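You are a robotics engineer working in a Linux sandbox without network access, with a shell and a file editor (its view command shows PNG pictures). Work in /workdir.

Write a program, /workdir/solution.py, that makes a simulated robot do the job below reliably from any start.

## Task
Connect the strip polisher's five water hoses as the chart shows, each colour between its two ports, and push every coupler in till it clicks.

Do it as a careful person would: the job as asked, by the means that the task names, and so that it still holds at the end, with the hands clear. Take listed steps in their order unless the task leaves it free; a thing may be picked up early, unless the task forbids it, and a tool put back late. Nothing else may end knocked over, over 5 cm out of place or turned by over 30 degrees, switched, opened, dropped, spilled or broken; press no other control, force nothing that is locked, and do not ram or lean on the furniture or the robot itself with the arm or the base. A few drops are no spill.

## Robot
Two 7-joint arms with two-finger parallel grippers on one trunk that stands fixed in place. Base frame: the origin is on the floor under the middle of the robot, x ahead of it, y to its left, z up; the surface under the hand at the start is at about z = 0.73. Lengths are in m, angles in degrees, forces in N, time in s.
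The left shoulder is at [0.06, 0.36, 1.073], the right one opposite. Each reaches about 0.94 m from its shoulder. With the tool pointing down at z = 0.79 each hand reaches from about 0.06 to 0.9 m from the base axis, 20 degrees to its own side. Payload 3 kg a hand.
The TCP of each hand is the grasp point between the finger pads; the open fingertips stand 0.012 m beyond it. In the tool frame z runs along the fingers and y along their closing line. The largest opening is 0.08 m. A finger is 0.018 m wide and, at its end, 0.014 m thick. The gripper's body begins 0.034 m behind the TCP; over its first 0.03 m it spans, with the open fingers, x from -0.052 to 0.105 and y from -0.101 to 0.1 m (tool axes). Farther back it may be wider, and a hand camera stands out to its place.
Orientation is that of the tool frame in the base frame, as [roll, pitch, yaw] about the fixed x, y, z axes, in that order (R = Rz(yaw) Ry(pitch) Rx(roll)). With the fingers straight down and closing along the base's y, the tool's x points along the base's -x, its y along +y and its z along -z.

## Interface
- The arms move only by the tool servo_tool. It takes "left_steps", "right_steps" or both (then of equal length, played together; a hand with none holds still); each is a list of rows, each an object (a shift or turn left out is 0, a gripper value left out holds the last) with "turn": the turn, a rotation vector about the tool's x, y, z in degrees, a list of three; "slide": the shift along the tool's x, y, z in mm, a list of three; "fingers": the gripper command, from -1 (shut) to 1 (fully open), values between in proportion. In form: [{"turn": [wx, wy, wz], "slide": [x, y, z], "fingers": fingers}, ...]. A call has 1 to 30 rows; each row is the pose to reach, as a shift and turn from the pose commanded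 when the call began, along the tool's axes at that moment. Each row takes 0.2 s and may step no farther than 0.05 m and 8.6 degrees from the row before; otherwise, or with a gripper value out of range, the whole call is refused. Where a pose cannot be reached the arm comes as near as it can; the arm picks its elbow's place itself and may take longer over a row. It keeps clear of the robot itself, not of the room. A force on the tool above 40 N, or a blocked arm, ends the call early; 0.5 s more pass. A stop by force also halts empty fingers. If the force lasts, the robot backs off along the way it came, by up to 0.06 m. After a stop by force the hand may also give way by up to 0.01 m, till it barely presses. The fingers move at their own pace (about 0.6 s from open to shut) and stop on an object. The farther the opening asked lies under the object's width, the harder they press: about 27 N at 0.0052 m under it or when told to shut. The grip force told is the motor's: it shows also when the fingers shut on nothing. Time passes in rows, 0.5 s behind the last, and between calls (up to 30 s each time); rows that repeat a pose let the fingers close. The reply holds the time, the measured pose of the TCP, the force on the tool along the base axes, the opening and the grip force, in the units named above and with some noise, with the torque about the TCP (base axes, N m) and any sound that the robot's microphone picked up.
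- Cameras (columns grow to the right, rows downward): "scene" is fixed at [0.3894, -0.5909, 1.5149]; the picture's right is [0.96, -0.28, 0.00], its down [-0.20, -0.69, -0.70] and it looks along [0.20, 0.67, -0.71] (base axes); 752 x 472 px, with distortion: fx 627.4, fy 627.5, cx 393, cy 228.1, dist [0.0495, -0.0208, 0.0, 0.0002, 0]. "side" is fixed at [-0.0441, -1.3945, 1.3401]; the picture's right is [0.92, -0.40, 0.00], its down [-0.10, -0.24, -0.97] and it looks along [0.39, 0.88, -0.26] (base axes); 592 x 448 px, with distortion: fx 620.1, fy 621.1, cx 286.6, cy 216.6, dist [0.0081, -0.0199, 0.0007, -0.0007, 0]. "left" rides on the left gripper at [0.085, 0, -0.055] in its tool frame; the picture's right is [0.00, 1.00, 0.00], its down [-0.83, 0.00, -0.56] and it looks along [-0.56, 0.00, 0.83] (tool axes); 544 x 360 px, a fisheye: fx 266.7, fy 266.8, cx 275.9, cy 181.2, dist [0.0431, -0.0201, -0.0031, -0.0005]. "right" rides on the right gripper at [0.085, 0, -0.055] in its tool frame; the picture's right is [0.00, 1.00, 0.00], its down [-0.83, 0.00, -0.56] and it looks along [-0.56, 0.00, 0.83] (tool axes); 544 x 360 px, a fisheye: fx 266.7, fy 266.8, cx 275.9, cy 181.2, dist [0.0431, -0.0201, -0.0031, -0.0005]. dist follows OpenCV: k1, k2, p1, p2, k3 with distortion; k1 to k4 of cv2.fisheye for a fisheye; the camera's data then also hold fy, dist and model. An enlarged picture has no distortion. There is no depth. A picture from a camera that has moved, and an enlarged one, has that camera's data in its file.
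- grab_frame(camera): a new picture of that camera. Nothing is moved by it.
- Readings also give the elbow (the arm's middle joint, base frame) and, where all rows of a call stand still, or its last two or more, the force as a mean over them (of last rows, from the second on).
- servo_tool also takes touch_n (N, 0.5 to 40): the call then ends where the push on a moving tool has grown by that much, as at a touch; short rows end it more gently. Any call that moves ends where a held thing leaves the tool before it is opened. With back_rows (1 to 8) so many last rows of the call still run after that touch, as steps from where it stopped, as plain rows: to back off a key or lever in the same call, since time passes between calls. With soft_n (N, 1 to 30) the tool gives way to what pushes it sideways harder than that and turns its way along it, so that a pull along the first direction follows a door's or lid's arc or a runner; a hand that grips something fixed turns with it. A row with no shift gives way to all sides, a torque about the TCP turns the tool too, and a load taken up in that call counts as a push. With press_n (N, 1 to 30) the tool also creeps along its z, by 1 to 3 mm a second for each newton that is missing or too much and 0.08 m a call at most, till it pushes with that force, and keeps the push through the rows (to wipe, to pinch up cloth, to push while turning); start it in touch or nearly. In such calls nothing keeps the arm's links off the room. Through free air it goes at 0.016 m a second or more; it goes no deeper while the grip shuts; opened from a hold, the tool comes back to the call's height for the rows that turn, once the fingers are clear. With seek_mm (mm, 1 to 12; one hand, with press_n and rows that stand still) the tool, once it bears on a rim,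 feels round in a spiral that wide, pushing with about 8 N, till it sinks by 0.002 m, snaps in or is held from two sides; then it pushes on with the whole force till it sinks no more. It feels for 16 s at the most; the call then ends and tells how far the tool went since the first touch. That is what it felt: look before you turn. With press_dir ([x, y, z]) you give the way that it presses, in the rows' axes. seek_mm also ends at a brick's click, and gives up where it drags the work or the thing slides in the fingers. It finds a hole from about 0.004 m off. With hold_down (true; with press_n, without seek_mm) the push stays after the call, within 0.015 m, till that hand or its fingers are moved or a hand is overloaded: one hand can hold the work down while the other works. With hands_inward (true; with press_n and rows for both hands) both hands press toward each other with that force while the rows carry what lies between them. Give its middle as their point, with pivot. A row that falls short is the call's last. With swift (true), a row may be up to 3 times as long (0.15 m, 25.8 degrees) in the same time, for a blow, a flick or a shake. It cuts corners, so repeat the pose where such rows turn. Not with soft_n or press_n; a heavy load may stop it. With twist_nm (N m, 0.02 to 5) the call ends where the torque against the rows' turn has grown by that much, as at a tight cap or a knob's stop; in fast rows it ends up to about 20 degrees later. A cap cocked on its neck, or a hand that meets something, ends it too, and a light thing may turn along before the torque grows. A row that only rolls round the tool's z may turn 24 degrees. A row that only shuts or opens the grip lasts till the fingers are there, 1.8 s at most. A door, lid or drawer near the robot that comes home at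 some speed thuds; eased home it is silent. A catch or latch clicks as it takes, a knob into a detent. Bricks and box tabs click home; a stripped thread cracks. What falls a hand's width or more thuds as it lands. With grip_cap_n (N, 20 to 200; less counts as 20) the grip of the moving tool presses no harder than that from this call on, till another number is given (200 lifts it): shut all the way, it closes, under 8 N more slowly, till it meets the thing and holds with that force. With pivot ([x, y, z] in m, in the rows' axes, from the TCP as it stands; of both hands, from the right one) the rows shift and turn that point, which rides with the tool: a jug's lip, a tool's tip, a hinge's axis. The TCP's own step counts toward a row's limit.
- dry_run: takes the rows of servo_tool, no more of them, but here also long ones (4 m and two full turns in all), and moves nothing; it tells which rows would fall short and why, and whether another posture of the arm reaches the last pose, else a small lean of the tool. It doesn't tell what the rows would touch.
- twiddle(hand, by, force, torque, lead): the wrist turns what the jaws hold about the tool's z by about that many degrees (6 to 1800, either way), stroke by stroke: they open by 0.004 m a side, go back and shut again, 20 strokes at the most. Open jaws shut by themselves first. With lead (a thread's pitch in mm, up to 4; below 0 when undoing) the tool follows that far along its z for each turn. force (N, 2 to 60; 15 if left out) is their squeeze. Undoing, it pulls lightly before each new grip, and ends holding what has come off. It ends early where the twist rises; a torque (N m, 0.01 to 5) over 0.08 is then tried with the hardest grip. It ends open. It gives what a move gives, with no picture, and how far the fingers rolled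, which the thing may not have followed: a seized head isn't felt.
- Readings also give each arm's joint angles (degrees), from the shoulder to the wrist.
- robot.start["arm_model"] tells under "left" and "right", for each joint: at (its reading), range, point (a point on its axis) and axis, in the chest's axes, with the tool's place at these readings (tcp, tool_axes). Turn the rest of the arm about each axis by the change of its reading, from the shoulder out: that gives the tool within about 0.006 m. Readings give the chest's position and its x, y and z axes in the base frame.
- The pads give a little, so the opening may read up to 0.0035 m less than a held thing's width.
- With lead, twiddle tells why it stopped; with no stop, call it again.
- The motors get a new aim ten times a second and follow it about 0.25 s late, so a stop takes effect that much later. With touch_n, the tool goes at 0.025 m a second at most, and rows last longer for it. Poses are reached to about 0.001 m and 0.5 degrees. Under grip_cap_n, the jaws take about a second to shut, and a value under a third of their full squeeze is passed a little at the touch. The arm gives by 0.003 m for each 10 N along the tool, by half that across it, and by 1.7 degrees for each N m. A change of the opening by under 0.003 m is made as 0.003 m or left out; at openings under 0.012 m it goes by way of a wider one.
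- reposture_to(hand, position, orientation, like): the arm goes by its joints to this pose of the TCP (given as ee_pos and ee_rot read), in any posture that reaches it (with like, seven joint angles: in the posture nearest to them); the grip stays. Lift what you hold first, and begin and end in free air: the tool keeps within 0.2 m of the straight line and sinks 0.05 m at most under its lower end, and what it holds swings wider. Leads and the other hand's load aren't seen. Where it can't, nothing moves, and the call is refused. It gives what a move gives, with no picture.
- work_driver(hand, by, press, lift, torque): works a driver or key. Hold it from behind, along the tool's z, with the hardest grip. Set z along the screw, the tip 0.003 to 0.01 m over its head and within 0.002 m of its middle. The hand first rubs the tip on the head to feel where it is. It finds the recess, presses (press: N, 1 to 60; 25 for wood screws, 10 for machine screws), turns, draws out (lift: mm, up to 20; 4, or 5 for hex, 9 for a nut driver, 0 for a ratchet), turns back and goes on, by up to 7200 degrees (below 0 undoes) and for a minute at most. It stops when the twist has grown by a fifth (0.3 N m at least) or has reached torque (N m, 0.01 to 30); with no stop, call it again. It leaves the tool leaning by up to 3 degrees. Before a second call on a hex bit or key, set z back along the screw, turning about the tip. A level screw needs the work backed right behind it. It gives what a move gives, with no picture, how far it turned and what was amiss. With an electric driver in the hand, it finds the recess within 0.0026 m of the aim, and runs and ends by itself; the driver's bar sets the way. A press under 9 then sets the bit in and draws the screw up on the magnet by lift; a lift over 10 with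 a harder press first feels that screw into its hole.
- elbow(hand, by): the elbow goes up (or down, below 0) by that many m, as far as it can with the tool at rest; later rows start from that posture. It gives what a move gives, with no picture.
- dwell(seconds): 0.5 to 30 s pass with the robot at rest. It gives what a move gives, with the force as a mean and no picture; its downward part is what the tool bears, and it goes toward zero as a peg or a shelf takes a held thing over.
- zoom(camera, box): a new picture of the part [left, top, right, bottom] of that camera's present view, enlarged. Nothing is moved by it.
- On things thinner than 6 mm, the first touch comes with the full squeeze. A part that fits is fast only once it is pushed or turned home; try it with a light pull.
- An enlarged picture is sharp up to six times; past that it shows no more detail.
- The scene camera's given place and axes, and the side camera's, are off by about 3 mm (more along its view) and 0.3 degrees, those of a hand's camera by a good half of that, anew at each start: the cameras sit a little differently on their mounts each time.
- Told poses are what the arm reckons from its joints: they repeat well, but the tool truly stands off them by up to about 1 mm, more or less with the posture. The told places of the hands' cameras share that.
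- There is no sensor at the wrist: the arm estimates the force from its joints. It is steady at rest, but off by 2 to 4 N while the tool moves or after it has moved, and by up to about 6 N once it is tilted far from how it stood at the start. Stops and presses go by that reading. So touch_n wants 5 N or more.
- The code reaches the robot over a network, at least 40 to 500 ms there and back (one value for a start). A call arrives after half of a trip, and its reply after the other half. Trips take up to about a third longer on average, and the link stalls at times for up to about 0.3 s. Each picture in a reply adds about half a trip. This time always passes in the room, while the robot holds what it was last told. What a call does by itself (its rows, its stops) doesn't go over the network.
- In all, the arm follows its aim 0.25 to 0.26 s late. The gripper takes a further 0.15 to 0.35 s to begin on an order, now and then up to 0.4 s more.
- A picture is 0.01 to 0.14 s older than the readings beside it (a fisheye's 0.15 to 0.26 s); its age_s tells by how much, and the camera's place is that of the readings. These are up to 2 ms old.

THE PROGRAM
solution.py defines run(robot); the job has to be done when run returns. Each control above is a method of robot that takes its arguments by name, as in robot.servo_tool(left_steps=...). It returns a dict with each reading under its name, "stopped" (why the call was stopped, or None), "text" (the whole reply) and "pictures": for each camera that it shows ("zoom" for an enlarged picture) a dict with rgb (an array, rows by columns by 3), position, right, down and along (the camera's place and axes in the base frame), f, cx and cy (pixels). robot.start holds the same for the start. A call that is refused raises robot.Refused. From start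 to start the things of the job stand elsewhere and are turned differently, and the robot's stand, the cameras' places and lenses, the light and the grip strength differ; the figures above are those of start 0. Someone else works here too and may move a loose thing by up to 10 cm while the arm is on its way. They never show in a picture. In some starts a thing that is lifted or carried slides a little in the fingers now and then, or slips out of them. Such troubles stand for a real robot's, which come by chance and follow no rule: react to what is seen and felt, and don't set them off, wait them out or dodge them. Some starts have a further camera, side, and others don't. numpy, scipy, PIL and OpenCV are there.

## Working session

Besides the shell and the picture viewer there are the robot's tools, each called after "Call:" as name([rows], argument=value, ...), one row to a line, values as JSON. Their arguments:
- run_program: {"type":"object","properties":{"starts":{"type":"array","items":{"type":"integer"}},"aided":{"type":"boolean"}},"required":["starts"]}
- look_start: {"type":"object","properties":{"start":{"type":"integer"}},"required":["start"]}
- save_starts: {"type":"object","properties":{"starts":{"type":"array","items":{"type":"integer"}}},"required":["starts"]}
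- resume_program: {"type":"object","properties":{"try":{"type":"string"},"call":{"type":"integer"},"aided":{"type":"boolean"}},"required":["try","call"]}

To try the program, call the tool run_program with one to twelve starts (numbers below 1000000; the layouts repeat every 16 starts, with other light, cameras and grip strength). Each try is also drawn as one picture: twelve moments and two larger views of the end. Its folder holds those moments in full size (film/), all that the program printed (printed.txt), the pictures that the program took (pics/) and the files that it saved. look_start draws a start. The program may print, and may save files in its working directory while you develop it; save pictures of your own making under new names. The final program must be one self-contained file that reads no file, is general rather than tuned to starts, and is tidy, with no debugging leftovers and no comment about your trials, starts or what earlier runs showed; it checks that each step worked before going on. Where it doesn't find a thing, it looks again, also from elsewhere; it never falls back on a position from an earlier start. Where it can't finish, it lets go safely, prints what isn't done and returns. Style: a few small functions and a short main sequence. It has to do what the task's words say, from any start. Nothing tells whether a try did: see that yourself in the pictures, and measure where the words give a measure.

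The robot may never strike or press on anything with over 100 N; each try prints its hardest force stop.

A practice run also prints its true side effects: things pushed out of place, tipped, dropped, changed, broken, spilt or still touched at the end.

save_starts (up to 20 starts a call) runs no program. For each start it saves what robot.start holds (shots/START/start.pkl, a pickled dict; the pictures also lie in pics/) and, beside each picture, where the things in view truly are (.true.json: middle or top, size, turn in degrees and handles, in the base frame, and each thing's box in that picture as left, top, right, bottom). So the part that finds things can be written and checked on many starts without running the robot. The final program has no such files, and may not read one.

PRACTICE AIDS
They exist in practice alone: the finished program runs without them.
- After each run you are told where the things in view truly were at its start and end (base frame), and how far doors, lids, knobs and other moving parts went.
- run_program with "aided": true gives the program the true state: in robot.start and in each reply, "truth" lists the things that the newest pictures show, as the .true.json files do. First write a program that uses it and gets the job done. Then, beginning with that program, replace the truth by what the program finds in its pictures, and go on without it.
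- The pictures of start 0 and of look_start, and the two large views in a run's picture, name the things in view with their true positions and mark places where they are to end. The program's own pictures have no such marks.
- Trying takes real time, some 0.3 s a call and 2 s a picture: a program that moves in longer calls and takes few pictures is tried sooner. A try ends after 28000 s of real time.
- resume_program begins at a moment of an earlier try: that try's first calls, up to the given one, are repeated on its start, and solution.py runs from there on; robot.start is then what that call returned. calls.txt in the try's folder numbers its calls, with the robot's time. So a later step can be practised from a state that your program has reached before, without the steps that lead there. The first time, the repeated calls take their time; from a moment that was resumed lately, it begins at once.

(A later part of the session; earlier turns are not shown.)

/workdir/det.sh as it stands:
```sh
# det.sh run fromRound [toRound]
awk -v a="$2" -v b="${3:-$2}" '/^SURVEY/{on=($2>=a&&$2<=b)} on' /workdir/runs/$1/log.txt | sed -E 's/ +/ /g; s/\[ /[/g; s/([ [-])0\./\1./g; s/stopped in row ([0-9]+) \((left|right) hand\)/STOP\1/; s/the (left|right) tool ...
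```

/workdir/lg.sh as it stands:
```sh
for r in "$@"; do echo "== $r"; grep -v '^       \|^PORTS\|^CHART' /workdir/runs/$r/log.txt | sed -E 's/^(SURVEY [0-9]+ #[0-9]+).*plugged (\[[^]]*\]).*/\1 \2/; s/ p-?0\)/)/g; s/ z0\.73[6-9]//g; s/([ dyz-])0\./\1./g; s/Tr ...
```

Call:
run_program(starts=[0,1,2,3,4,5])

```text
start 0: the program ran to its end; ended at 1133 s after 582 calls; force stops 3, the hardest at 40 N; side effects: none; picture: runs/012_start0/film.png
truly, at the start (base frame, m): blue hose middle [0.618, 0.231, 0.734]; blue coupler middle [0.613, 0.388, 0.738], turned -5.0 degrees; blue coupler middle [0.623, 0.074, 0.738], turned -4.0 degrees; yellow hose middle [0.587, 0.096, 0.735]; yellow coupler middle [0.574, 0.368, 0.738], turned 7.0 degrees; yellow coupler middle [0.577, -0.176, 0.738], turned 19.0 degrees; red hose middle [0.587, 0.036, 0.734]; red coupler middle [0.554, 0.286, 0.738], turned 0.0 degrees; red coupler middle [0.627, -0.213, 0.738], turned 6.0 degrees; black hose middle [0.509, 0.159, 0.734]; black coupler middle [0.539, 0.44, 0.738], turned -7.0 degrees; black coupler middle [0.479, -0.123, 0.738], turned -8.0 degrees; green hose middle [0.428, 0.065, 0.734]; green coupler middle [0.42, 0.247, 0.738], turned -2.0 degrees; green coupler middle [0.438, -0.117, 0.738], turned -3.0 degrees
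truly, at the end (base frame, m): blue hose middle [0.581, 0.34, 0.773]; blue coupler middle [0.666, 0.386, 0.782], turned -36.0 degrees; blue coupler middle [0.666, 0.296, 0.782], turned -91.0 degrees; yellow hose middle [0.566, 0.023, 0.757]; yellow coupler middle [0.666, 0.208, 0.782], turned -62.0 degrees; yellow coupler middle [0.666, -0.165, 0.782], turned -104.0 degrees; red hose middle [0.567, 0.083, 0.756]; red coupler middle [0.666, 0.252, 0.782], turned -71.0 degrees; red coupler middle [0.666, -0.08, 0.782], turned 174.0 degrees; black hose middle [0.558, 0.259, 0.754]; black coupler middle [0.666, 0.454, 0.782], turned 22.0 degrees; black coupler middle [0.666, 0.068, 0.771], turned -160.0 degrees; green hose middle [0.574, 0.082, 0.77]; green coupler middle [0.666, 0.164, 0.782], turned 8.0 degrees; green coupler middle [0.666, 0.005, 0.782], turned -93.0 degrees; slotted rail middle [0.433, 0.72, 0.742], turned -89.0 degrees
END 1132.6 10

start 1: the program ran to its end; ended at 1109 s after 588 calls; force stops 2, the hardest at 40 N; side effects: none; picture: runs/012_start1/film.png
truly, at the start (base frame, m): blue hose middle [0.659, 0.238, 0.734]; blue coupler middle [0.664, 0.395, 0.738], turned -5.0 degrees; blue coupler middle [0.653, 0.081, 0.738], turned -4.0 degrees; yellow hose middle [0.672, 0.151, 0.734]; yellow coupler middle [0.699, 0.423, 0.738], turned -13.0 degrees; yellow coupler middle [0.643, -0.119, 0.738], turned -12.0 degrees; red hose middle [0.588, 0.086, 0.734]; red coupler middle [0.6, 0.338, 0.738], turned -7.0 degrees; red coupler middle [0.577, -0.166, 0.738], turned -3.0 degrees; black hose middle [0.609, 0.172, 0.736]; black coupler middle [0.65, 0.45, 0.738], turned -3.0 degrees; black coupler middle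 [0.547, -0.103, 0.738], turned 170.0 degrees; green hose middle [0.537, -0.036, 0.734]; green coupler middle [0.553, 0.146, 0.738], turned -6.0 degrees; green coupler middle [0.522, -0.218, 0.738], turned -8.0 degrees
truly, at the end (base frame, m): blue hose middle [0.631, 0.344, 0.775]; blue coupler middle [0.716, 0.387, 0.782], turned -74.0 degrees; blue coupler middle [0.716, 0.296, 0.782], turned -88.0 degrees; yellow hose middle [0.639, 0.025, 0.745]; yellow coupler middle [0.703, 0.281, 0.738], turned -17.0 degrees; yellow coupler middle [0.716, -0.164, 0.782], turned 27.0 degrees; red hose middle [0.601, 0.093, 0.746]; red coupler middle [0.591, 0.338, 0.738], turned -4.0 degrees; red coupler middle [0.716, -0.079, 0.782], turned -150.0 degrees; black hose middle [0.606, 0.26, 0.754]; black coupler middle [0.716, 0.454, 0.782], turned -88.0 degrees; black coupler middle [0.716, 0.069, 0.772], turned -90.0 degrees; green hose middle [0.624, 0.082, 0.772]; green coupler middle [0.716, 0.165, 0.782], turned -97.0 degrees; green coupler middle [0.716, 0.005, 0.782], turned -144.0 degrees; slotted rail middle [0.483, 0.72, 0.742], turned -89.0 degrees
Not done: red, port 3.
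Not done: yellow, port 4.
END 1108.5 8

start 2: the program ran to its end; ended at 1204 s after 583 calls; force stops 1, the hardest at 40 N; side effects: none; picture: runs/012_start2/film.png
truly, at the start (base frame, m): blue hose middle [0.657, 0.201, 0.734]; blue coupler middle [0.657, 0.358, 0.738], turned -7.0 degrees; blue coupler middle [0.656, 0.043, 0.738], turned -6.0 degrees; yellow hose middle [0.676, 0.066, 0.734]; yellow coupler middle [0.695, 0.338, 0.738], turned -8.0 degrees; yellow coupler middle [0.654, -0.205, 0.738], turned -12.0 degrees; red hose middle [0.548, 0.034, 0.736]; red coupler middle [0.588, 0.283, 0.738], turned -4.0 degrees; red coupler middle [0.489, -0.211, 0.738], turned -9.0 degrees; black hose middle [0.608, 0.168, 0.734]; black coupler middle [0.569, 0.448, 0.738], turned 8.0 degrees; black coupler middle [0.619, -0.114, 0.738], turned -3.0 degrees; green hose middle [0.542, 0.027, 0.734]; green coupler middle [0.5, 0.205, 0.738], turned 8.0 degrees; green coupler middle [0.593, -0.148, 0.738], turned 15.0 degrees
truly, at the end (base frame, m): blue hose middle [0.631, 0.342, 0.775]; blue coupler middle [0.716, 0.386, 0.782], turned -90.0 degrees; blue coupler middle [0.716, 0.296, 0.782], turned -90.0 degrees; yellow hose middle [0.613, 0.023, 0.757]; yellow coupler middle [0.717, 0.208, 0.782], turned -59.0 degrees; yellow coupler middle [0.716, -0.165, 0.782], turned -162.0 degrees; red hose middle [0.615, 0.083, 0.76]; red coupler middle [0.715, 0.251, 0.782], turned -74.0 degrees; red coupler middle [0.716, -0.079, 0.782], turned -156.0 degrees; black hose middle [0.608, 0.26, 0.751]; black coupler middle [0.716, 0.454, 0.781], turned -1.0 degrees; black coupler middle [0.716, 0.068, 0.772], turned -144.0 degrees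; green hose middle [0.624, 0.08, 0.767]; green coupler middle [0.716, 0.164, 0.782], turned -90.0 degrees; green coupler middle [0.716, 0.005, 0.782], turned -153.0 degrees; slotted rail middle [0.483, 0.72, 0.742], turned -89.0 degrees
END 1204.2 10

start 3: the program ran to its end; ended at 912 s after 455 calls; force stops 3, the hardest at 40 N; side effects: none; picture: runs/012_start3/film.png
truly, at the start (base frame, m): blue hose middle [0.632, 0.234, 0.734]; blue coupler middle [0.618, 0.39, 0.738], turned -2.0 degrees; blue coupler middle [0.646, 0.077, 0.738], turned -1.0 degrees; yellow hose middle [0.575, 0.2, 0.734]; yellow coupler middle [0.569, 0.472, 0.738], turned -5.0 degrees; yellow coupler middle [0.58, -0.073, 0.738], turned -5.0 degrees; red hose middle [0.526, 0.23, 0.734]; red coupler middle [0.528, 0.482, 0.738], turned -4.0 degrees; red coupler middle [0.522, -0.023, 0.738], turned -3.0 degrees; black hose middle [0.463, 0.281, 0.734]; black coupler middle [0.45, 0.563, 0.738], turned -3.0 degrees; black coupler middle [0.475, -0.002, 0.738], turned -2.0 degrees; green hose middle [0.444, 0.11, 0.734]; green coupler middle [0.423, 0.291, 0.738], turned 2.0 degrees; green coupler middle [0.468, -0.071, 0.738], turned 1.0 degrees
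truly, at the end (base frame, m): blue hose middle [0.582, 0.443, 0.775]; blue coupler middle [0.666, 0.486, 0.782], turned -30.0 degrees; blue coupler middle [0.666, 0.396, 0.782], turned 18.0 degrees; yellow hose middle [0.565, 0.123, 0.754]; yellow coupler middle [0.666, 0.308, 0.782], turned -70.0 degrees; yellow coupler middle [0.666, -0.065, 0.782], turned 142.0 degrees; red hose middle [0.566, 0.185, 0.76]; red coupler middle [0.666, 0.352, 0.782], turned 34.0 degrees; red coupler middle [0.666, 0.021, 0.782], turned -129.0 degrees; black hose middle [0.557, 0.36, 0.756]; black coupler middle [0.666, 0.554, 0.782], turned 61.0 degrees; black coupler middle [0.666, 0.168, 0.772], turned -96.0 degrees; green hose middle [0.574, 0.182, 0.771]; green coupler middle [0.666, 0.264, 0.782], turned -86.0 degrees; green coupler middle [0.666, 0.105, 0.782], turned -128.0 degrees; slotted rail middle [0.433, 0.82, 0.742], turned -89.0 degrees
END 912.4 10

start 4: the program ran to its end; ended at 1496 s after 703 calls; force stops 4, the hardest at 44 N; side effects: none; picture: runs/012_start4/film.png
truly, at the start (base frame, m): blue hose middle [0.627, 0.218, 0.734]; blue coupler middle [0.639, 0.375, 0.738], turned -6.0 degrees; blue coupler middle [0.619, 0.06, 0.738], turned -3.0 degrees; yellow hose middle [0.595, 0.128, 0.734]; yellow coupler middle [0.599, 0.4, 0.738], turned -6.0 degrees; yellow coupler middle [0.588, -0.145, 0.738], turned -4.0 degrees; red hose middle [0.485, 0.065, 0.734]; red coupler middle [0.537, 0.312, 0.738], turned -6.0 degrees; red coupler middle [0.435, -0.182, 0.738], turned 0.0 degrees; black hose middle [0.519, 0.062, 0.737]; black coupler middle [0.478, 0.341, 0.738], turned -167.0 degrees; black coupler middle [0.552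, -0.219, 0.738], turned 6.0 degrees; green hose middle [0.443, 0.0, 0.736]; green coupler middle [0.416, 0.18, 0.738], turned -175.0 degrees; green coupler middle [0.509, -0.168, 0.738], turned 27.0 degrees
truly, at the end (base frame, m): blue hose middle [0.581, 0.337, 0.773]; blue coupler middle [0.666, 0.386, 0.782], turned -18.0 degrees; blue coupler middle [0.666, 0.296, 0.782], turned -93.0 degrees; yellow hose middle [0.57, 0.026, 0.752]; yellow coupler middle [0.666, 0.208, 0.782], turned -75.0 degrees; yellow coupler middle [0.666, -0.165, 0.781], turned -133.0 degrees; red hose middle [0.536, 0.091, 0.747]; red coupler middle [0.666, 0.251, 0.782], turned -42.0 degrees; red coupler middle [0.576, -0.11, 0.757], turned -169.0 degrees; black hose middle [0.537, 0.259, 0.746]; black coupler middle [0.666, 0.454, 0.782], turned -38.0 degrees; black coupler middle [0.536, -0.014, 0.739], turned -169.0 degrees; green hose middle [0.507, 0.158, 0.743]; green coupler middle [0.462, 0.335, 0.738], turned 9.0 degrees; green coupler middle [0.567, -0.014, 0.739], turned -155.0 degrees; slotted rail middle [0.433, 0.72, 0.742], turned -89.0 degrees
Not done: green, port 5.
Not done: black, port 6.
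Not done: green, port 7.
Not done: red, port 8.
END 1496.2 6

start 5: the program ran to its end; ended at 1305 s after 611 calls; force stops 2, the hardest at 40 N; side effects: none; picture: runs/012_start5/film.png
truly, at the start (base frame, m): blue hose middle [0.653, 0.276, 0.734]; blue coupler middle [0.652, 0.433, 0.738], turned -7.0 degrees; blue coupler middle [0.653, 0.118, 0.738], turned -6.0 degrees; yellow hose middle [0.571, 0.209, 0.734]; yellow coupler middle [0.563, 0.481, 0.738], turned -5.0 degrees; yellow coupler middle [0.576, -0.063, 0.738], turned -4.0 degrees; red hose middle [0.529, 0.235, 0.734]; red coupler middle [0.52, 0.487, 0.738], turned -1.0 degrees; red coupler middle [0.537, -0.018, 0.738], turned 0.0 degrees; black hose middle [0.468, 0.177, 0.734]; black coupler middle [0.435, 0.457, 0.738], turned -1.0 degrees; black coupler middle [0.503, -0.104, 0.738], turned 5.0 degrees; green hose middle [0.464, 0.163, 0.737]; green coupler middle [0.544, 0.326, 0.739], turned -129.0 degrees; green coupler middle [0.42, -0.012, 0.738], turned 2.0 degrees
truly, at the end (base frame, m): blue hose middle [0.582, 0.443, 0.774]; blue coupler middle [0.666, 0.486, 0.782], turned -5.0 degrees; blue coupler middle [0.666, 0.396, 0.782], turned -94.0 degrees; yellow hose middle [0.563, 0.131, 0.75]; yellow coupler middle [0.656, 0.311, 0.74], turned -154.0 degrees; yellow coupler middle [0.665, -0.064, 0.782], turned -113.0 degrees; red hose middle [0.568, 0.186, 0.753]; red coupler middle [0.666, 0.352, 0.781], turned -42.0 degrees; red coupler middle [0.666, 0.02, 0.782], turned -121.0 degrees; black hose middle [0.557, 0.357, 0.754]; black coupler middle [0.666, 0.553, 0.782], turned 7.0 degrees; black coupler middle [0.666, 0.169, 0.772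], turned -173.0 degrees; green hose middle [0.409, 0.283, 0.704]; green coupler middle [0.562, 0.328, 0.739], turned 101.0 degrees; green coupler middle [0.326, 0.254, 0.566], turned -30.0 degrees; slotted rail middle [0.433, 0.82, 0.742], turned -89.0 degrees
Not done: yellow, port 4.
Not done: green, port 5.
Not done: green, port 7.
END 1305.1 7
```

```bash
cd /workdir; sed -i 's/s\/True\/ok\/g/s\/True\/ok\/g; s\/ #[0-9]+ \/ \//' lg.sh; sh lg.sh 012_start0 012_start1 012_start2 012_start4 012_start5 | sed -E 's/^([0-9]+) #[0-9]+/\1/; s/ \| /|/g; s/\|I [lr] / /; s/PUSH ok/OK/; s/SIDES/S/g; s/FETCH/F/g'
```

```text
== 012_start0

0 [] red (d.052 y-.212 h275) r-48 cov7yel|F (d.124 y-.228)
1 [] red (d.123 y-.230 h269) r20 cov6yel|FORCE#56|S 7|OK -20 n1
2 [8] yellow (d.097 y-.197 h284) r2|F (d.124 y-.213)
3 [8] yellow (d.123 y-.213 h284) r24|S 10|PUSH False -24 1 0 n3
4 [8] yellow (d.152 y-.234 h275) r53|S 8|OK -20 n1
5 [8, blue (d.065 y.385 h92) r-38 cov6yel|F (d.144 y.393)
6 [8, blue (d.144 y.391 h94) r38 cov14bla|F (d.152 y.423)
7 [8, blue (d.152 y.422 z.749 h94 p1) r46 cov6yel|S 5|OK -23 n1
8 [1, blue (d.150 y.162 h275) r50 cov17yel|F (d.208 y.210)
9 [1, blue (d.238 y.211 h243) r113 cov12bla|F (d.216 y.191)|FORCE#267
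10 [1, blue (d.222 y.194 h248) r100 cov6yel|S 7|OK -21 n1
11 [1, yellow (d.101 y.286 h77) r5 cov6blu|S 6|OK -23 n1
12 [1, black (d.150 y.459 h86) r15 cov8yel|S 9|OK -21 n2
13 [0, red (d.128 y.318 h75) s1.18 r4 cov214blu|F (d.184 y.298)|SNAG (d.149 y.311 z.782)|POP 727.1|SEAT 0:(1.18/12.8) 1:(1.03/13.8) 2:(0.04/18.4) 4:(1.26/15.0) 8:(1.17/14.4) 9:(1.21/16.4)
14 [0, blue (d.188 y.226 z.741 h265 p-1) r41 cov10bla|F (d.232 y.290)
15 [0, blue (d.233 y.284 h247) r64 cov6yel|S 6|OK -20 n2
16 [0, red (d.148 y.307 h73) r22 cov83blu|F (d.192 y.283)|ENDS False w .036 dz 23.3 tilt -10
17 [0, red (d.149 y.302 h71) r21 cov8yel|S 6|OK -22 n1
18 [0, black (d.196 y-.004 z.735 h273 p1) r86 cov8yel|FORCE#496|S 11|OK -20 n3
19 [0, green (d.241 y-.116 h273) r96 cov6yel|S 9|OK -20 n1
20 [0, green (d.279 y.205 h121) r108 cov6yel|S 7|OK -25 n1|SEAT 0:(1.16/12.8) 1:(1.05/13.8) 2:(1.21/12.9) 3:(1.16/13.4) 4:(1.26/15.0) 5:(1.23/13.5) 6:(1.14/13.2) 7:(1.21/13.7) 8:(1.15/14.4) 9:(1.21/15.9) |END 1132.6 [0, 1, 2, 3, 4, 5, 6, 7, 8, 9]
== 012_start1

0 [] red (d.151 y-.164 h267) r46 cov6yel|S 8|OK -20 n1
1 [8] yellow (d.085 y-.117 h264) r-24|F (d.132 y-.177)
2 [8] yellow (d.132 y-.179 h261) r21|S 10|OK -20 n1
3 [8, blue (d.065 y.393 h88) r-36 cov6yel|F (d.128 y.401)
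4 [8, blue (d.129 y.398 z.740 h94 p-3) r23 cov12yel|F (d.136 y.430)|ENDS False w .0 dz 19.3 tilt -10
5 [8, blue (d.127 y.401 h95) r20 cov6yel|FORCE#153|S 10|OK -19 n1
6 [1, blue (d.126 y.157 h291) r37 cov16bla|F (d.188 y.197)
7 [1, blue (d.221 y.198 h250) r100 cov7yel|S 9|OK -18 n1
8 [1, yellow (d.026 y.278 h74) r-67 cov47bla|F (d.108 y.262)|ENDS False w .0257 dz 172.6 tilt 10
9 [1, yellow (d.026 y.278 h74) r-67 cov48bla|F (d.188 y.242)|ENDS False w .0238 dz 172.3 tilt 10
10 [1, yellow (d.027 y.278 h74) r-67 cov42bla|F (d.188 y.242)|ENDS False w .0238 dz 172.2 tilt 10
11 [1, yellow (d.027 y.278 h74) r-67 cov45bla|F (d.188 y.242)|ENDS False w .0238 dz 171.7 tilt 10
12 [1, yellow (d.026 y.278 h74) r-67 cov48bla|F (d.188 y.242)|ENDS False w .0238 dz 172.2 tilt 10
13 [1, black (d.076 y.453 h80) r-22 cov8yel|F (d.156 y.473)
14 [1, black (d.156 y.471 h82) r21 cov7yel|S 11|OK -20 n1
15 [0, yellow (d.026 y.278 h74) r-67 cov46bla|F (d.204 y.234)|ENDS False w .023 dz 172.1 tilt 10
16 [0, black (d.162 y-.028 z.735 h269 p1) s1.19 r55 cov9yel|F (d.184 y.004)
17 [0, black (d.181 y.002 h271) s1.03 r81 cov6yel|S 13|PUSH False -23 -1 1 n3
18 [0, black (d.191 y.022 z.741 h280) r94 cov8yel|FORCE#419|S 5|OK -19 n2
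19 [0, green (d.205 y-.221 h268) r57 cov6yel|S 10|OK -20 n1
20 [0, yellow (d.027 y.278 h74) r-67 cov45bla|F (d.132 y.262)|ENDS False w .0235 dz 172.4 tilt 10
21 [0, green (d.241 y.238 h109) r88 cov7yel|S 10|OK -19 n1
22 [0, yellow (d.026 y.278 h74) r-67 cov60bla|F (d.208 y.230)|ENDS False w .0233 dz 173.5 tilt 10
23 [0, yellow (d.026 y.278 h74) r-67 cov58bla|F (d.208 y.230)|ENDS False w .0242 dz 172.0 tilt 10
24 [0, yellow (d.027 y.278 h74) r-67 cov58bla|F (d.208 y.230)|ENDS False w .0242 dz 171.9 tilt 10
25 [0, yellow (d.027 y.278 h74) r-67 cov59bla|F (d.208 y.230)|ENDS False w .0242 dz 171.7 tilt 10
26 [0, yellow (d.026 y.278 h74) r-67 cov62bla|F (d.208 y.230)|ENDS False w .0242 dz 172.1 tilt 10
27 [0, yellow (d.026 y.278 h74) r-67 cov58bla|F (d.208 y.230)|ENDS False w .0242 dz 172.5 tilt 10 |END 1108.5 [0, 1, 2, 5, 6, 7, 8, 9]
== 012_start2

0 [] red (d.238 y-.207 h258) r123 cov7yel|S 8|OK -21 n1
1 [8] yellow (d.073 y-.201 h266) r-33|F (d.128 y-.201)
2 [8] yellow (d.129 y-.200 h263) r20|S 7|OK -21 n1
3 [8, blue (d.070 y.356 h90) r-31 cov6yel|F (d.148 y.364)
4 [8, blue (d.157 y.365 h100) r44 cov8bla|S 12|OK -20 n1
5 [1, blue (d.111 y.155 z.740 h296 p-1) r26 cov10yel|F (d.128 y.179)
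6 [1, blue (d.181 y.174 h266) r75 cov7yel|S 13|OK -20 n1
7 [1, yellow NONE at(d.105 y-.132 h127) s0.85 
8 [1, yellow (d.022 y.284 h76) s1.09 r-73 cov58blu|F (d.120 y.268)|ENDS False w .0258 dz 171.9 tilt 10
9 [1, yellow (d.022 y.284 h75) s1.09 r-72 cov61blu|F (d.124 y.272)|ENDS False w .0238 dz 172.0 tilt 10
10 [1, yellow NONE at(d.113 y-.029 h273) s0.75 
11 [1, red (d.179 y.314 h83) r36 cov7yel|S 8|OK -19 n1
12 [1, yellow (d.022 y.284 h77) s1.10 r-73 cov62blu|F (d.164 y.232)|ENDS False w .0232 dz 170.8 tilt 10
13 [1, black (d.155 y.433 h100) r15 cov6yel|S 8|OK -20 n1
14 [0, yellow NONE at(d.119 y.010 h256) s0.86 
15 [0, black (d.111 y-.016 h285) s1.04 r17 cov70yel|F (d.192 y.008)|SNAG (d.176 y.008 z.783)
16 [0, black (d.137 y.020 z.732 h288 p17) s0.99 r45 cov93red|F (d.112 y.040)|ENDS False w .0358 dz 24.3 tilt -10
17 [0, black (d.135 y.021 h298) s1.11 r53 cov61red|S 14|OK -19 n1
18 [0, green (d.139 y-.145 h284) r5 cov156yel|F (d.180 y-.157)
19 [0, green (d.183 y-.158 h279) r41 cov8yel|S 7|OK -21 n1
20 [0, yellow (d.148 y.246 h67) r42 cov17bla|F (d.208 y.210)
21 [0, green (d.321 y.157 z.711 h142 p-32) r152 cov20yel|F (d.236 y.233)|ENDS False w .0 dz 14.3 tilt -10
22 [0,|HAUL green (d.260 y.097 h149)
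23 [0, green (d.183 y.263 h88) r37 cov7yel|S 12|OK -19 n2
24 [0, yellow (d.208 y.210 h68) r74|S 8|OK -20 n2|FORCE#563|SEAT 0:(1.17/13.1) 1:(1.0/13.1) 2:(1.16/13.1) 3:(1.01/13.5) 4:(1.25/14.5) 5:(1.22/13.0) 6:(1.17/12.9) 7:(1.22/13.4) 8:(1.05/13.4) 9:(1.13/15.3) |END 1204.2 [0, 1, 2, 3, 4, 5, 6, 7, 8, 9]
== 012_start4

0 [] red (d.243 y-.180 h260) r131 cov6yel|FORCE#33|S 9|OK -22 n1
1 [8] yellow (d.090 y-.142 h269) r-13|F (d.128 y-.186)
2 [8] yellow (d.127 y-.186 z.749 h266 p4) r21 cov3bla|S 5|OK -22 n1
3 [8, blue (d.039 y.372 h85) r-61 cov7yel|F (d.124 y.380)
4 [8, blue (d.126 y.380 h92) r22 cov9yel|F (d.156 y.384)
5 [8, blue (d.159 y.384 h96) r50 cov8yel|S 6|OK -21 n2|FORCE#167
6 [1, blue (d.147 y.165 h278) r49 cov29bla|F (d.164 y.201)
7 [1, blue (d.167 y.199 z.741 h283 p2) r72 cov11bla|F (d.196 y.247)
8 [1, blue (d.251 y.223 h238) r124 cov8yel|S 6|OK -23 n1
9 [1, yellow (d.080 y.289 h76) r-15 cov177blu|F (d.148 y.273)|POP 542.0|THUD 550.2|SEAT 1:(1.04/13.9) 2:(0.05/17.9) 8:(1.15/14.7) 9:(1.2/16.2)
10 [1, blue (d.174 y.219 h282) r61 cov46yel|F (d.200 y.263)
11 [1, yellow (d.157 y.278 h92) r53 cov5red|S 12|OK -20 n1
12 [1, blue (d.257 y.259 h244 p-1) r87 cov8yel|S 5|OK -23 n1
13 [1, red (d.141 y.314 h80) r5 cov119blu|F (d.148 y.290)|ENDS False w .0361 dz 22.6 tilt -10
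14 [1, red (d.142 y.314 h79) r6 cov114blu|F (d.192 y.294)|ENDS False w .0044 dz 22.3 tilt -10
15 [1, red (d.146 y.304 h78) r17 cov106blu|S 15|OK -21 n1
16 [1, black (d.207 y.344 h101) r48 cov8yel|S 8|OK -21 n1
17 [0, black NONE at(d.294 y.188 h109) s0.09 
18 [0, black NONE at(d.293 y.159 h106) s0.10 
19 [0, black NONE at(d.294 y.184 h108) s0.10 
20 [0, black NONE at(d.294 y.192 h109) s0.10 
21 [0, green (d.139 y-.015 h274) s1.00 r39 cov87red|F (d.184 y-.031)|ENDS False w .0363 dz 24.4 tilt -10
22 [0, green (d.140 y-.015 h274) s1.06 r40 cov90red|F (d.184 y-.027)|ENDS False w .0363 dz 24.3 tilt -10
23 [0, green (d.140 y-.015 h273 p1) s1.06 r39 cov95red|S 16|PUSH False -27 3 0 n3|SNAG (d.165 y-.018 z.792)|POP 1142.4|FORCE#561|SEAT 0:(1.14/12.3) 1:(1.07/13.9) 2:(1.21/13.4) 3:(1.07/13.4) 4:(1.24/15.5) 8:(0.04/18.7) 9:(1.17/16.7)
24 [0, red (d.179 y-.126 z.740 h306 p1) r85 cov8yel|S 6|PUSH False -25 1 0 n3|FORCE#600
25 [0, red (d.189 y-.104 h308 p1) r106 cov5yel|S 7|PUSH False -26 0 -2 n3
26 [0, red (d.143 y-.132 z.740 h310 p1) r61 cov6yel|S 6|PUSH False -25 0 -1 n3
27 [0, red (d.163 y-.096 z.740 h317 p3) r79 cov7yel|S 6|PUSH False -27 1 -5 n3 |END 1496.2 [0, 1, 2, 3, 4, 9]
== 012_start5

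0 [] red (d.141 y-.017 h272) r40 cov6yel|S 9|OK -20 n2
1 [8] yellow (d.102 y-.062 h271) r1|F (d.124 y-.094)
2 [8] yellow (d.124 y-.095 h271) r23|S 9|OK -19 n1
3 [8, blue (d.025 y.429 h90) r-76 cov6yel|F (d.124 y.477)
4 [8, blue (d.132 y.476 h96) r23 cov9yel|F (d.140 y.508)
5 [8, blue (d.140 y.507 h95) r32 cov8yel|S 8|OK -20 n2
6 [1, blue (d.154 y.262 z.740 h273 p-2) r54 cov31yel|F (d.228 y.334)
7 [1, blue (d.221 y.329 h264) r79 cov8bla|S 14|OK -17 n2
8 [1, yellow (d.108 y.386 h78) r11|FORCE#236|S 8|OK -20 n2
9 [1, red (d.150 y.413 h82) r7 cov45blu|F (d.164 y.385)
10 [1, red (d.163 y.386 h81) r25 cov7yel|S 9|OK -21 n2
11 [1, black (d.243 y.452 h93) r93 cov7yel|FORCE#315|S 10|OK -21 n2
12 [0, black (d.184 y.088 z.735 h273) s1.10 r79 cov17gre|F (d.192 y.116)
13 [0, black (d.190 y.115 z.734 h272 p5) s1.06 r89 cov49gre|F (d.236 y.139)
14 [0, black (d.231 y.139 z.735 h274 p1) r90 cov8yel|S 11|OK -21 n3
15 [0, green (d.103 y.274 z.741 h15 p-6) s0.92 r44 cov164yel|F (d.120 y.366)|ENDS False w .0232 dz 169.4 tilt 10
16 [0, green (d.103 y.273 z.740 h15 p-5) s0.92 r45 cov153yel|F (d.124 y.361)|ENDS False w .0244 dz 170.1 tilt 10
17 [0, green (d.102 y.273 h15 p-1) s0.92 r44 cov155yel|S 6|SNAG (d.120 y.267 z.817)|SNAG (d.125 y.331 z.792)|POP 1019.0|SEAT 0:(1.11/12.6) 1:(0.99/13.1) 2:(1.2/13.1) 3:(1.15/14.0) 4:(0.19/29.5) 6:(1.21/13.4) 8:(1.14/13.4) 9:(1.11/16.4)
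18 [0, yellow (d.025 y.309 z.740 h11 p-1) r-19 cov2bla|F (d.080 y.265)|ENDS False w .0232 dz 170.3 tilt 10
19 [0, yellow (d.025 y.309 h11 p-1) r-19|F (d.084 y.261)|ENDS False w .024 dz 170.7 tilt 10
20 [0, yellow (d.025 y.309 z.740 h11 p-1) r-19 cov1bla|F (d.088 y.257)|ENDS False w .024 dz 170.7 tilt 10
21 [0, yellow (d.025 y.309 h11) r-19 cov3bla|F (d.092 y.257)|ENDS False w .024 dz 170.5 tilt 10
22 [0, yellow (d.025 y.309 h11) r-19 cov2bla|F (d.096 y.253)|ENDS False w .024 dz 170.8 tilt 10
23 [0, yellow (d.025 y.308 z.740 h11 p-2) r-19|F (d.096 y.252)|ENDS False w .024 dz 170.2 tilt 10
24 [0, green (d.117 y.326 h17) r48 cov38red|F (d.124 y.374)|ENDS False w .024 dz 171.8 tilt 10
25 [0, yellow (d.025 y.309 z.740 h11 p-1) r-19 cov3bla|F (d.096 y.253)|ENDS False w .024 dz 170.4 tilt 10
26 [0, green (d.117 y.326 h17) r48 cov36red|F (d.184 y.350)|ENDS False w .024 dz 171.9 tilt 10
27 [0, yellow (d.025 y.309 z.740 h11 p-1) r-19 cov2bla|F (d.096 y.253)|ENDS False w .024 dz 169.9 tilt 10 |END 1305.1 [0, 1, 2, 3, 6, 8, 9]
```

```bash
cd /workdir; f() { grep -B$3 -A$4 " #$2 " runs/$1/log.txt | grep -v "^SURVEY" | sed -E 's/ +/ /g; s/\[ /[/g; s/([ [-])0\./\1./g; s/stopped in row ([0-9]+) \((left|right) hand\)/STOP\1/; s/the (left|right) tool went since the first touch/went/; s/stops so far.*//; s/q \[[^]]*\]//' | cut -c1-230; echo; }; f 012_start0 56 3 2; f 012_start4 33 3 1; f 012_start4 167 4 1;  for r in 25 26; do sh det.sh 012_start4 $r | grep -A4 -B0 "touch_n STOP" | tail -n +6 | head -12 | sed -E 's/stops so far.*//; s/q \[[^]]*\]//' | cut -c1-220; done;  sh det.sh 012_start0 3 | grep -B6 "PUSH" | sed -E 's/stops so far.*//; s/q \[[^]]*\]//' | cut -c1-220
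```

```text
 r #54 98.8 [.557 -.223 .795] [269. 35.] err [-.3 .1 .1] -.0 .0 F [-.4 .6 -1.7] w .0239  
 r #55 100.0 [.557 -.223 .767] [269. 35.] err [.6 . .4] -.1 .1 F [-.3 . -2.4] w .0239  
 FORCE#56
 r #56 101.8 [.557 -.223 .742] [268. 35.] err [-.2 -.5 3. ] .0 .0 F [.1 1. -2.6] w .0239  touch_n STOP1: the force on the tool passed its limit at 40 N (the reading 
 r #57 102.6 [.556 -.224 .746] [268. 35.] err [. .1 -.7] .0 -.1 F [. 1. -2.5] w .0239  
 r #58 104.5 [.556 -.224 .745] [268. 35.] err [-.1 . .7] .0 .0 F [-.8 1. -2.1] w .0155  

 r #31 67.5 [.436 -.173 .795] [260. 35.] err [-.3 .3 -1.3] -.4 .1 F [-3.9 1.4 -1.1] w .0244  
 r #32 68.9 [.436 -.173 .767] [260. 35.] err [-.3 .7 .7] .2 -.1 F [-2.7 .6 -.3] w .0244  
 FORCE#33
 r #33 70.9 [.436 -.173 .742] [261. 35.] err [.6 .3 3.9] -.0 .1 F [-4.8 1.7 .7] w .0246  touch_n STOP1: the force on the tool passed its limit at 40 N (the reading 
 r #34 71.9 [.436 -.173 .746] [261. 35.] err [-.2 -.4 .3] .1 .0 F [-3.9 1.2 -.3] w .0244  

 l #165 352.2 [.652 .385 .788] [-. 34.] err [4.6 .2 . ] -.1 -.7 F [-28.1 1.7 2.8] w .0152  press_n soft_n heard: snap 
 PUSH True -21 n2
 l #166 353.2 [.656 .385 .788] [-. 33.] err [1.5 . -.1] -.1 .2 F [-25.9 .8 2.3] w .0152  
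 FORCE#167
 l #167 355.3 [.657 .385 .788] [-. 34.] err [6.1 1.1 3.1] .1 .2 F [-1.2 1.8 1.3] w .0262  STOP3: the force on the tool passed its limit at 40 N (the readings 
 l #168 356.7 [.649 .386 .842] [-. 34.] err [.3 -.8 -1. ] -.0 -.1 F [1.5 .7 1.1] w .0262  

--
 r #625 1285.7 [.66 -.08 .788] [360. 35.] err [-14.9 .3 -.5] -.0 .1 F [-1.9 -.8 -2.1] w .0161  touch_n STOP1: the force on the tool changed by as much as was asked; the 
 r #626 1291.0 [.645 -.08 .788] [360. 35.] err [6.2 -.1 -2.6] .3 -.7 F [-3.1 -.1 -1.7] w .0161  press_n seek_mm STOP1: it sank and bears again, or is held from two sides; the com went: [.006, .0002, -.0027] 
 r #627 1293.7 [.651 -.08 .785] [360. 34.] err [1. .1 .6] .4 -.7 F [-27.6 -1.5 -1. ] w .0161  press_n soft_n 
 r #628 1310.8 [.652 -.08 .786] [361. 34.] err [. -.2 .7] -.7 2.9 F [-2.7 1.7 -1.9] w .0161  press_n seek_mm went: [-.0001, .0001, .0008] 
 PUSH False -26 0 -2 n3
--
 r #632 1322.0 [.53 -.128 .744] [308. 36.] err [.7 . 1.6] .0 .0 F [-3.3 1.1 -.2] w .0161  touch_n STOP1: the force on the tool changed by as much as was asked; the 
 r #633 1323.6 [.53 -.128 .746] [308. 36.] err [. . .] .0 .0 F [-3.3 .8 -.2] w .026  
 r #634 1325.0 [.521 -.116 .796] [308. 36.] err [-.3 -.4 -.1] .0 -.1 F [-3. 1.1 -1.4] w .026  
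 r #635 1326.4 [.521 -.117 .91 ] [308. 36.] err [-.6 -.4 -.9] -.1 -.1 F [-3.3 1. -1.6] w .026  
 r #636 1328.2 [.508 -.117 .93 ] [270. 36.] err [-.2 .8 .5] -.1 .1 F [-3.3 1. -2.5] w .026  
--
 r #664 1401.9 [.51 -.087 .744] [310. 35.] err [.2 -.7 1.4] -.1 -.0 F [-3.1 . .1] w .0154  touch_n STOP1: the force on the tool changed by as much as was asked; the 
 r #665 1403.3 [.51 -.088 .745] [310. 35.] err [. -.1 . ] .0 .0 F [-2.5 .2 . ] w .0262  
 r #666 1404.8 [.501 -.077 .796] [310. 35.] err [. .2 -.5] .2 .2 F [-1.7 .5 -1.4] w .0262  
 r #667 1406.4 [.501 -.077 .91 ] [310. 35.] err [.7 -.1 .3] -.2 -.1 F [-3.6 1.6 -.5] w .0262  
 r #668 1408.2 [.508 -.077 .93 ] [270. 35.] err [. .4 -.3] -.0 .0 F [-5. 1.9 -1.6] w .0262  
 r #111 206.3 [.604 -.166 .82 ] [360. 35.] err [-.2 -.8 .2] .2 -.2 F [-3.5 .1 .1] w .0155  touch_n 
 r #112 208.4 [.629 -.166 .791] [360. 35.] err [.1 .6 .2] .1 -.2 F [-2.7 .3 -.3] w .0155  touch_n 
 r #113 210.3 [.661 -.166 .791] [360. 35.] err [-11.1 1.1 -.6] .1 .0 F [-.1 1.1 -1.5] w .0155  touch_n STOP1: the force on the tool changed by as much as was asked; the 
 r #114 227.6 [.65 -.165 .791] [360. 35.] err [4.3 .9 2.1] -1.1 -1.6 F [-8.8 2.9 -11.4] w .0155  press_n seek_mm went: [.0022, .0009, .0019] 
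 r #115 230.0 [.654 -.164 .793] [359. 33.] err [.1 -.1 .1] .3 -.1 F [-30.5 -1.6 -.2] w .0155  press_n soft_n 
 r #116 246.8 [.654 -.164 .793] [359. 33.] err [.7 -.4 -1.6] -.0 1.7 F [-9.7 -.6 -7. ] w .0155  press_n seek_mm went: [.0006, -.0002, -.0017] 
 PUSH False -24 1 0 n3
```

```bash
cd /workdir; ls; ls src tmp; wc -l src/*; cat build.sh; cat src/motion.py
```

```text
build.sh
core.py
det.sh
lg.sh
old
pics
runs
shots
solution.py
src
start0
tmp
src:
couplers.py
dbg.py
exp1.py
exp2.py
exp3.py
job.py
motion.py
station.py
vision.py

tmp:
a.png
b.png
base.py
base2.py
h0.png
h1.png
h2.png
h3.png
h4.png
kin.py
layouts.txt
m_left0.png
m_left1.png
m_right0.png
m_right1.png
m_scene0.png
m_scene1.png
m_side0.png
m_side1.png
map.py
mont.py
off.py
sheet.py
t1.py
t2.py
t3.py
t4.py
t5.py
t6.py
t7.py
   56 src/couplers.py
   85 src/dbg.py
   32 src/exp1.py
   22 src/exp2.py
   34 src/exp3.py
  284 src/job.py
   76 src/motion.py
   77 src/station.py
  131 src/vision.py
  797 total
cd /workdir; cat src/motion.py src/vision.py src/couplers.py src/station.py src/job.py > core.py
if [ "$1" = final ]; then cp core.py solution.py; else cat core.py src/dbg.py > solution.py; fi
python -c "import solution"
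import cv2
import numpy as np
from scipy.optimize import least_squares
from scipy.spatial.transform import Rotation

UP = np.array([0.0, 0.0, 1.0])
BENCH = 0.73
HUES = {'red': 0, 'yellow': 45, 'green': 133, 'blue': 222}
COLOURS = [*HUES, 'black']


def level(heading):
    return np.array([np.cos(np.radians(heading)), np.sin(np.radians(heading)), 0.0])


def wrap(angle):
    return (angle + 180) % 360 - 180


def tool_turn(heading, tilt):
    """The camera side faces the heading and the fingers lean that way by the tilt."""
    return Rotation.from_euler('ZY', [heading + 180, 180 + tilt], degrees=True)


class Arm:
    """One arm, moved by place, heading and tilt. Heading 180 is the untwisted wrist."""

    def __init__(self, robot, side):
        self.robot, self.side = robot, side
        self.out = 1 if side == 'left' else -1
        self.mount, self.grey, self.heard = np.zeros(6), None, ''
        self.read(robot.start, 180)

    def read(self, reply, heading):
        self.heard += ''.join(line for line in reply['text'].split('\n') if line.startswith('heard'))
        self.place = np.array(reply[self.side + '_ee_pos'])
        self.turn = Rotation.from_euler('xyz', reply[self.side + '_ee_rot'], degrees=True)
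        self.force = np.array(reply[self.side + '_force'])
        self.opening = reply[self.side + '_opening']
        _, across, along = self.turn.as_matrix().T
        self.heading = heading + wrap(np.degrees(np.arctan2(across[0], -across[1])) - heading)
        self.tilt = np.degrees(np.arctan2(along @ level(self.heading), -along[2]))

    def move(self, place=None, heading=None, tilt=None, opening=None, step=0.04, hold=0, **options):
        """Goes there in a straight line; tells whether it went without a stop."""
        goal = np.r_[self.place if place is None else place,
                     self.heading if heading is None else heading,
                     self.tilt if tilt is None else tilt]
        while True:
            start = np.r_[self.place, self.heading, self.tilt]
            way = goal - start
            lean = (tool_turn(*start[3:]).inv() * self.turn).as_rotvec(degrees=True)
            count = int(max(np.linalg.norm(way[:3]) / step, (np.hypot(*way[3:]) + np.linalg.norm(lean)) / 8)) + 1
            shares = list(np.arange(1, count + 1) / count)
            shares = shares[:20] if count > 22 else shares + [1.0] * hold
            rows = []
            for share in shares:
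                turn = tool_turn(*(start + share * way)[3:]) * Rotation.from_rotvec((1 - share) * lean, degrees=True)
                rows.append({'slide': (self.turn.inv().apply(share * way[:3]) * 1000).tolist(),
                             'turn': (self.turn.inv() * turn).as_rotvec(degrees=True).tolist()})
                if opening is not None:
                    rows[-1]['fingers'] = opening / 0.04 - 1
            reply = self.robot.servo_tool(**{self.side + '_steps': rows}, **options)
            self.read(reply, start[3] + shares[-1] * way[3] * (0.5 if reply['stopped'] else 1))
            if reply['stopped'] or shares[-1] == 1 or 'out of reach' in reply['text']:
                return not reply['stopped']

    def shift(self, x=0.0, y=0.0, z=0.0, **options):
        return self.move(self.place + [x, y, z], **options)

    def straighten(self, place, tilt):
        """Goes through free air to an untwisted posture with the elbow up."""
        orientation = tool_turn(180, tilt).as_euler('xyz', degrees=True).tolist()
        reply = self.robot.reposture_to(hand=self.side, position=list(place), orientation=orientation,
                                        like=[0, 15, 0, 120, 0, 70, 0])
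        self.read(reply, 180)
```

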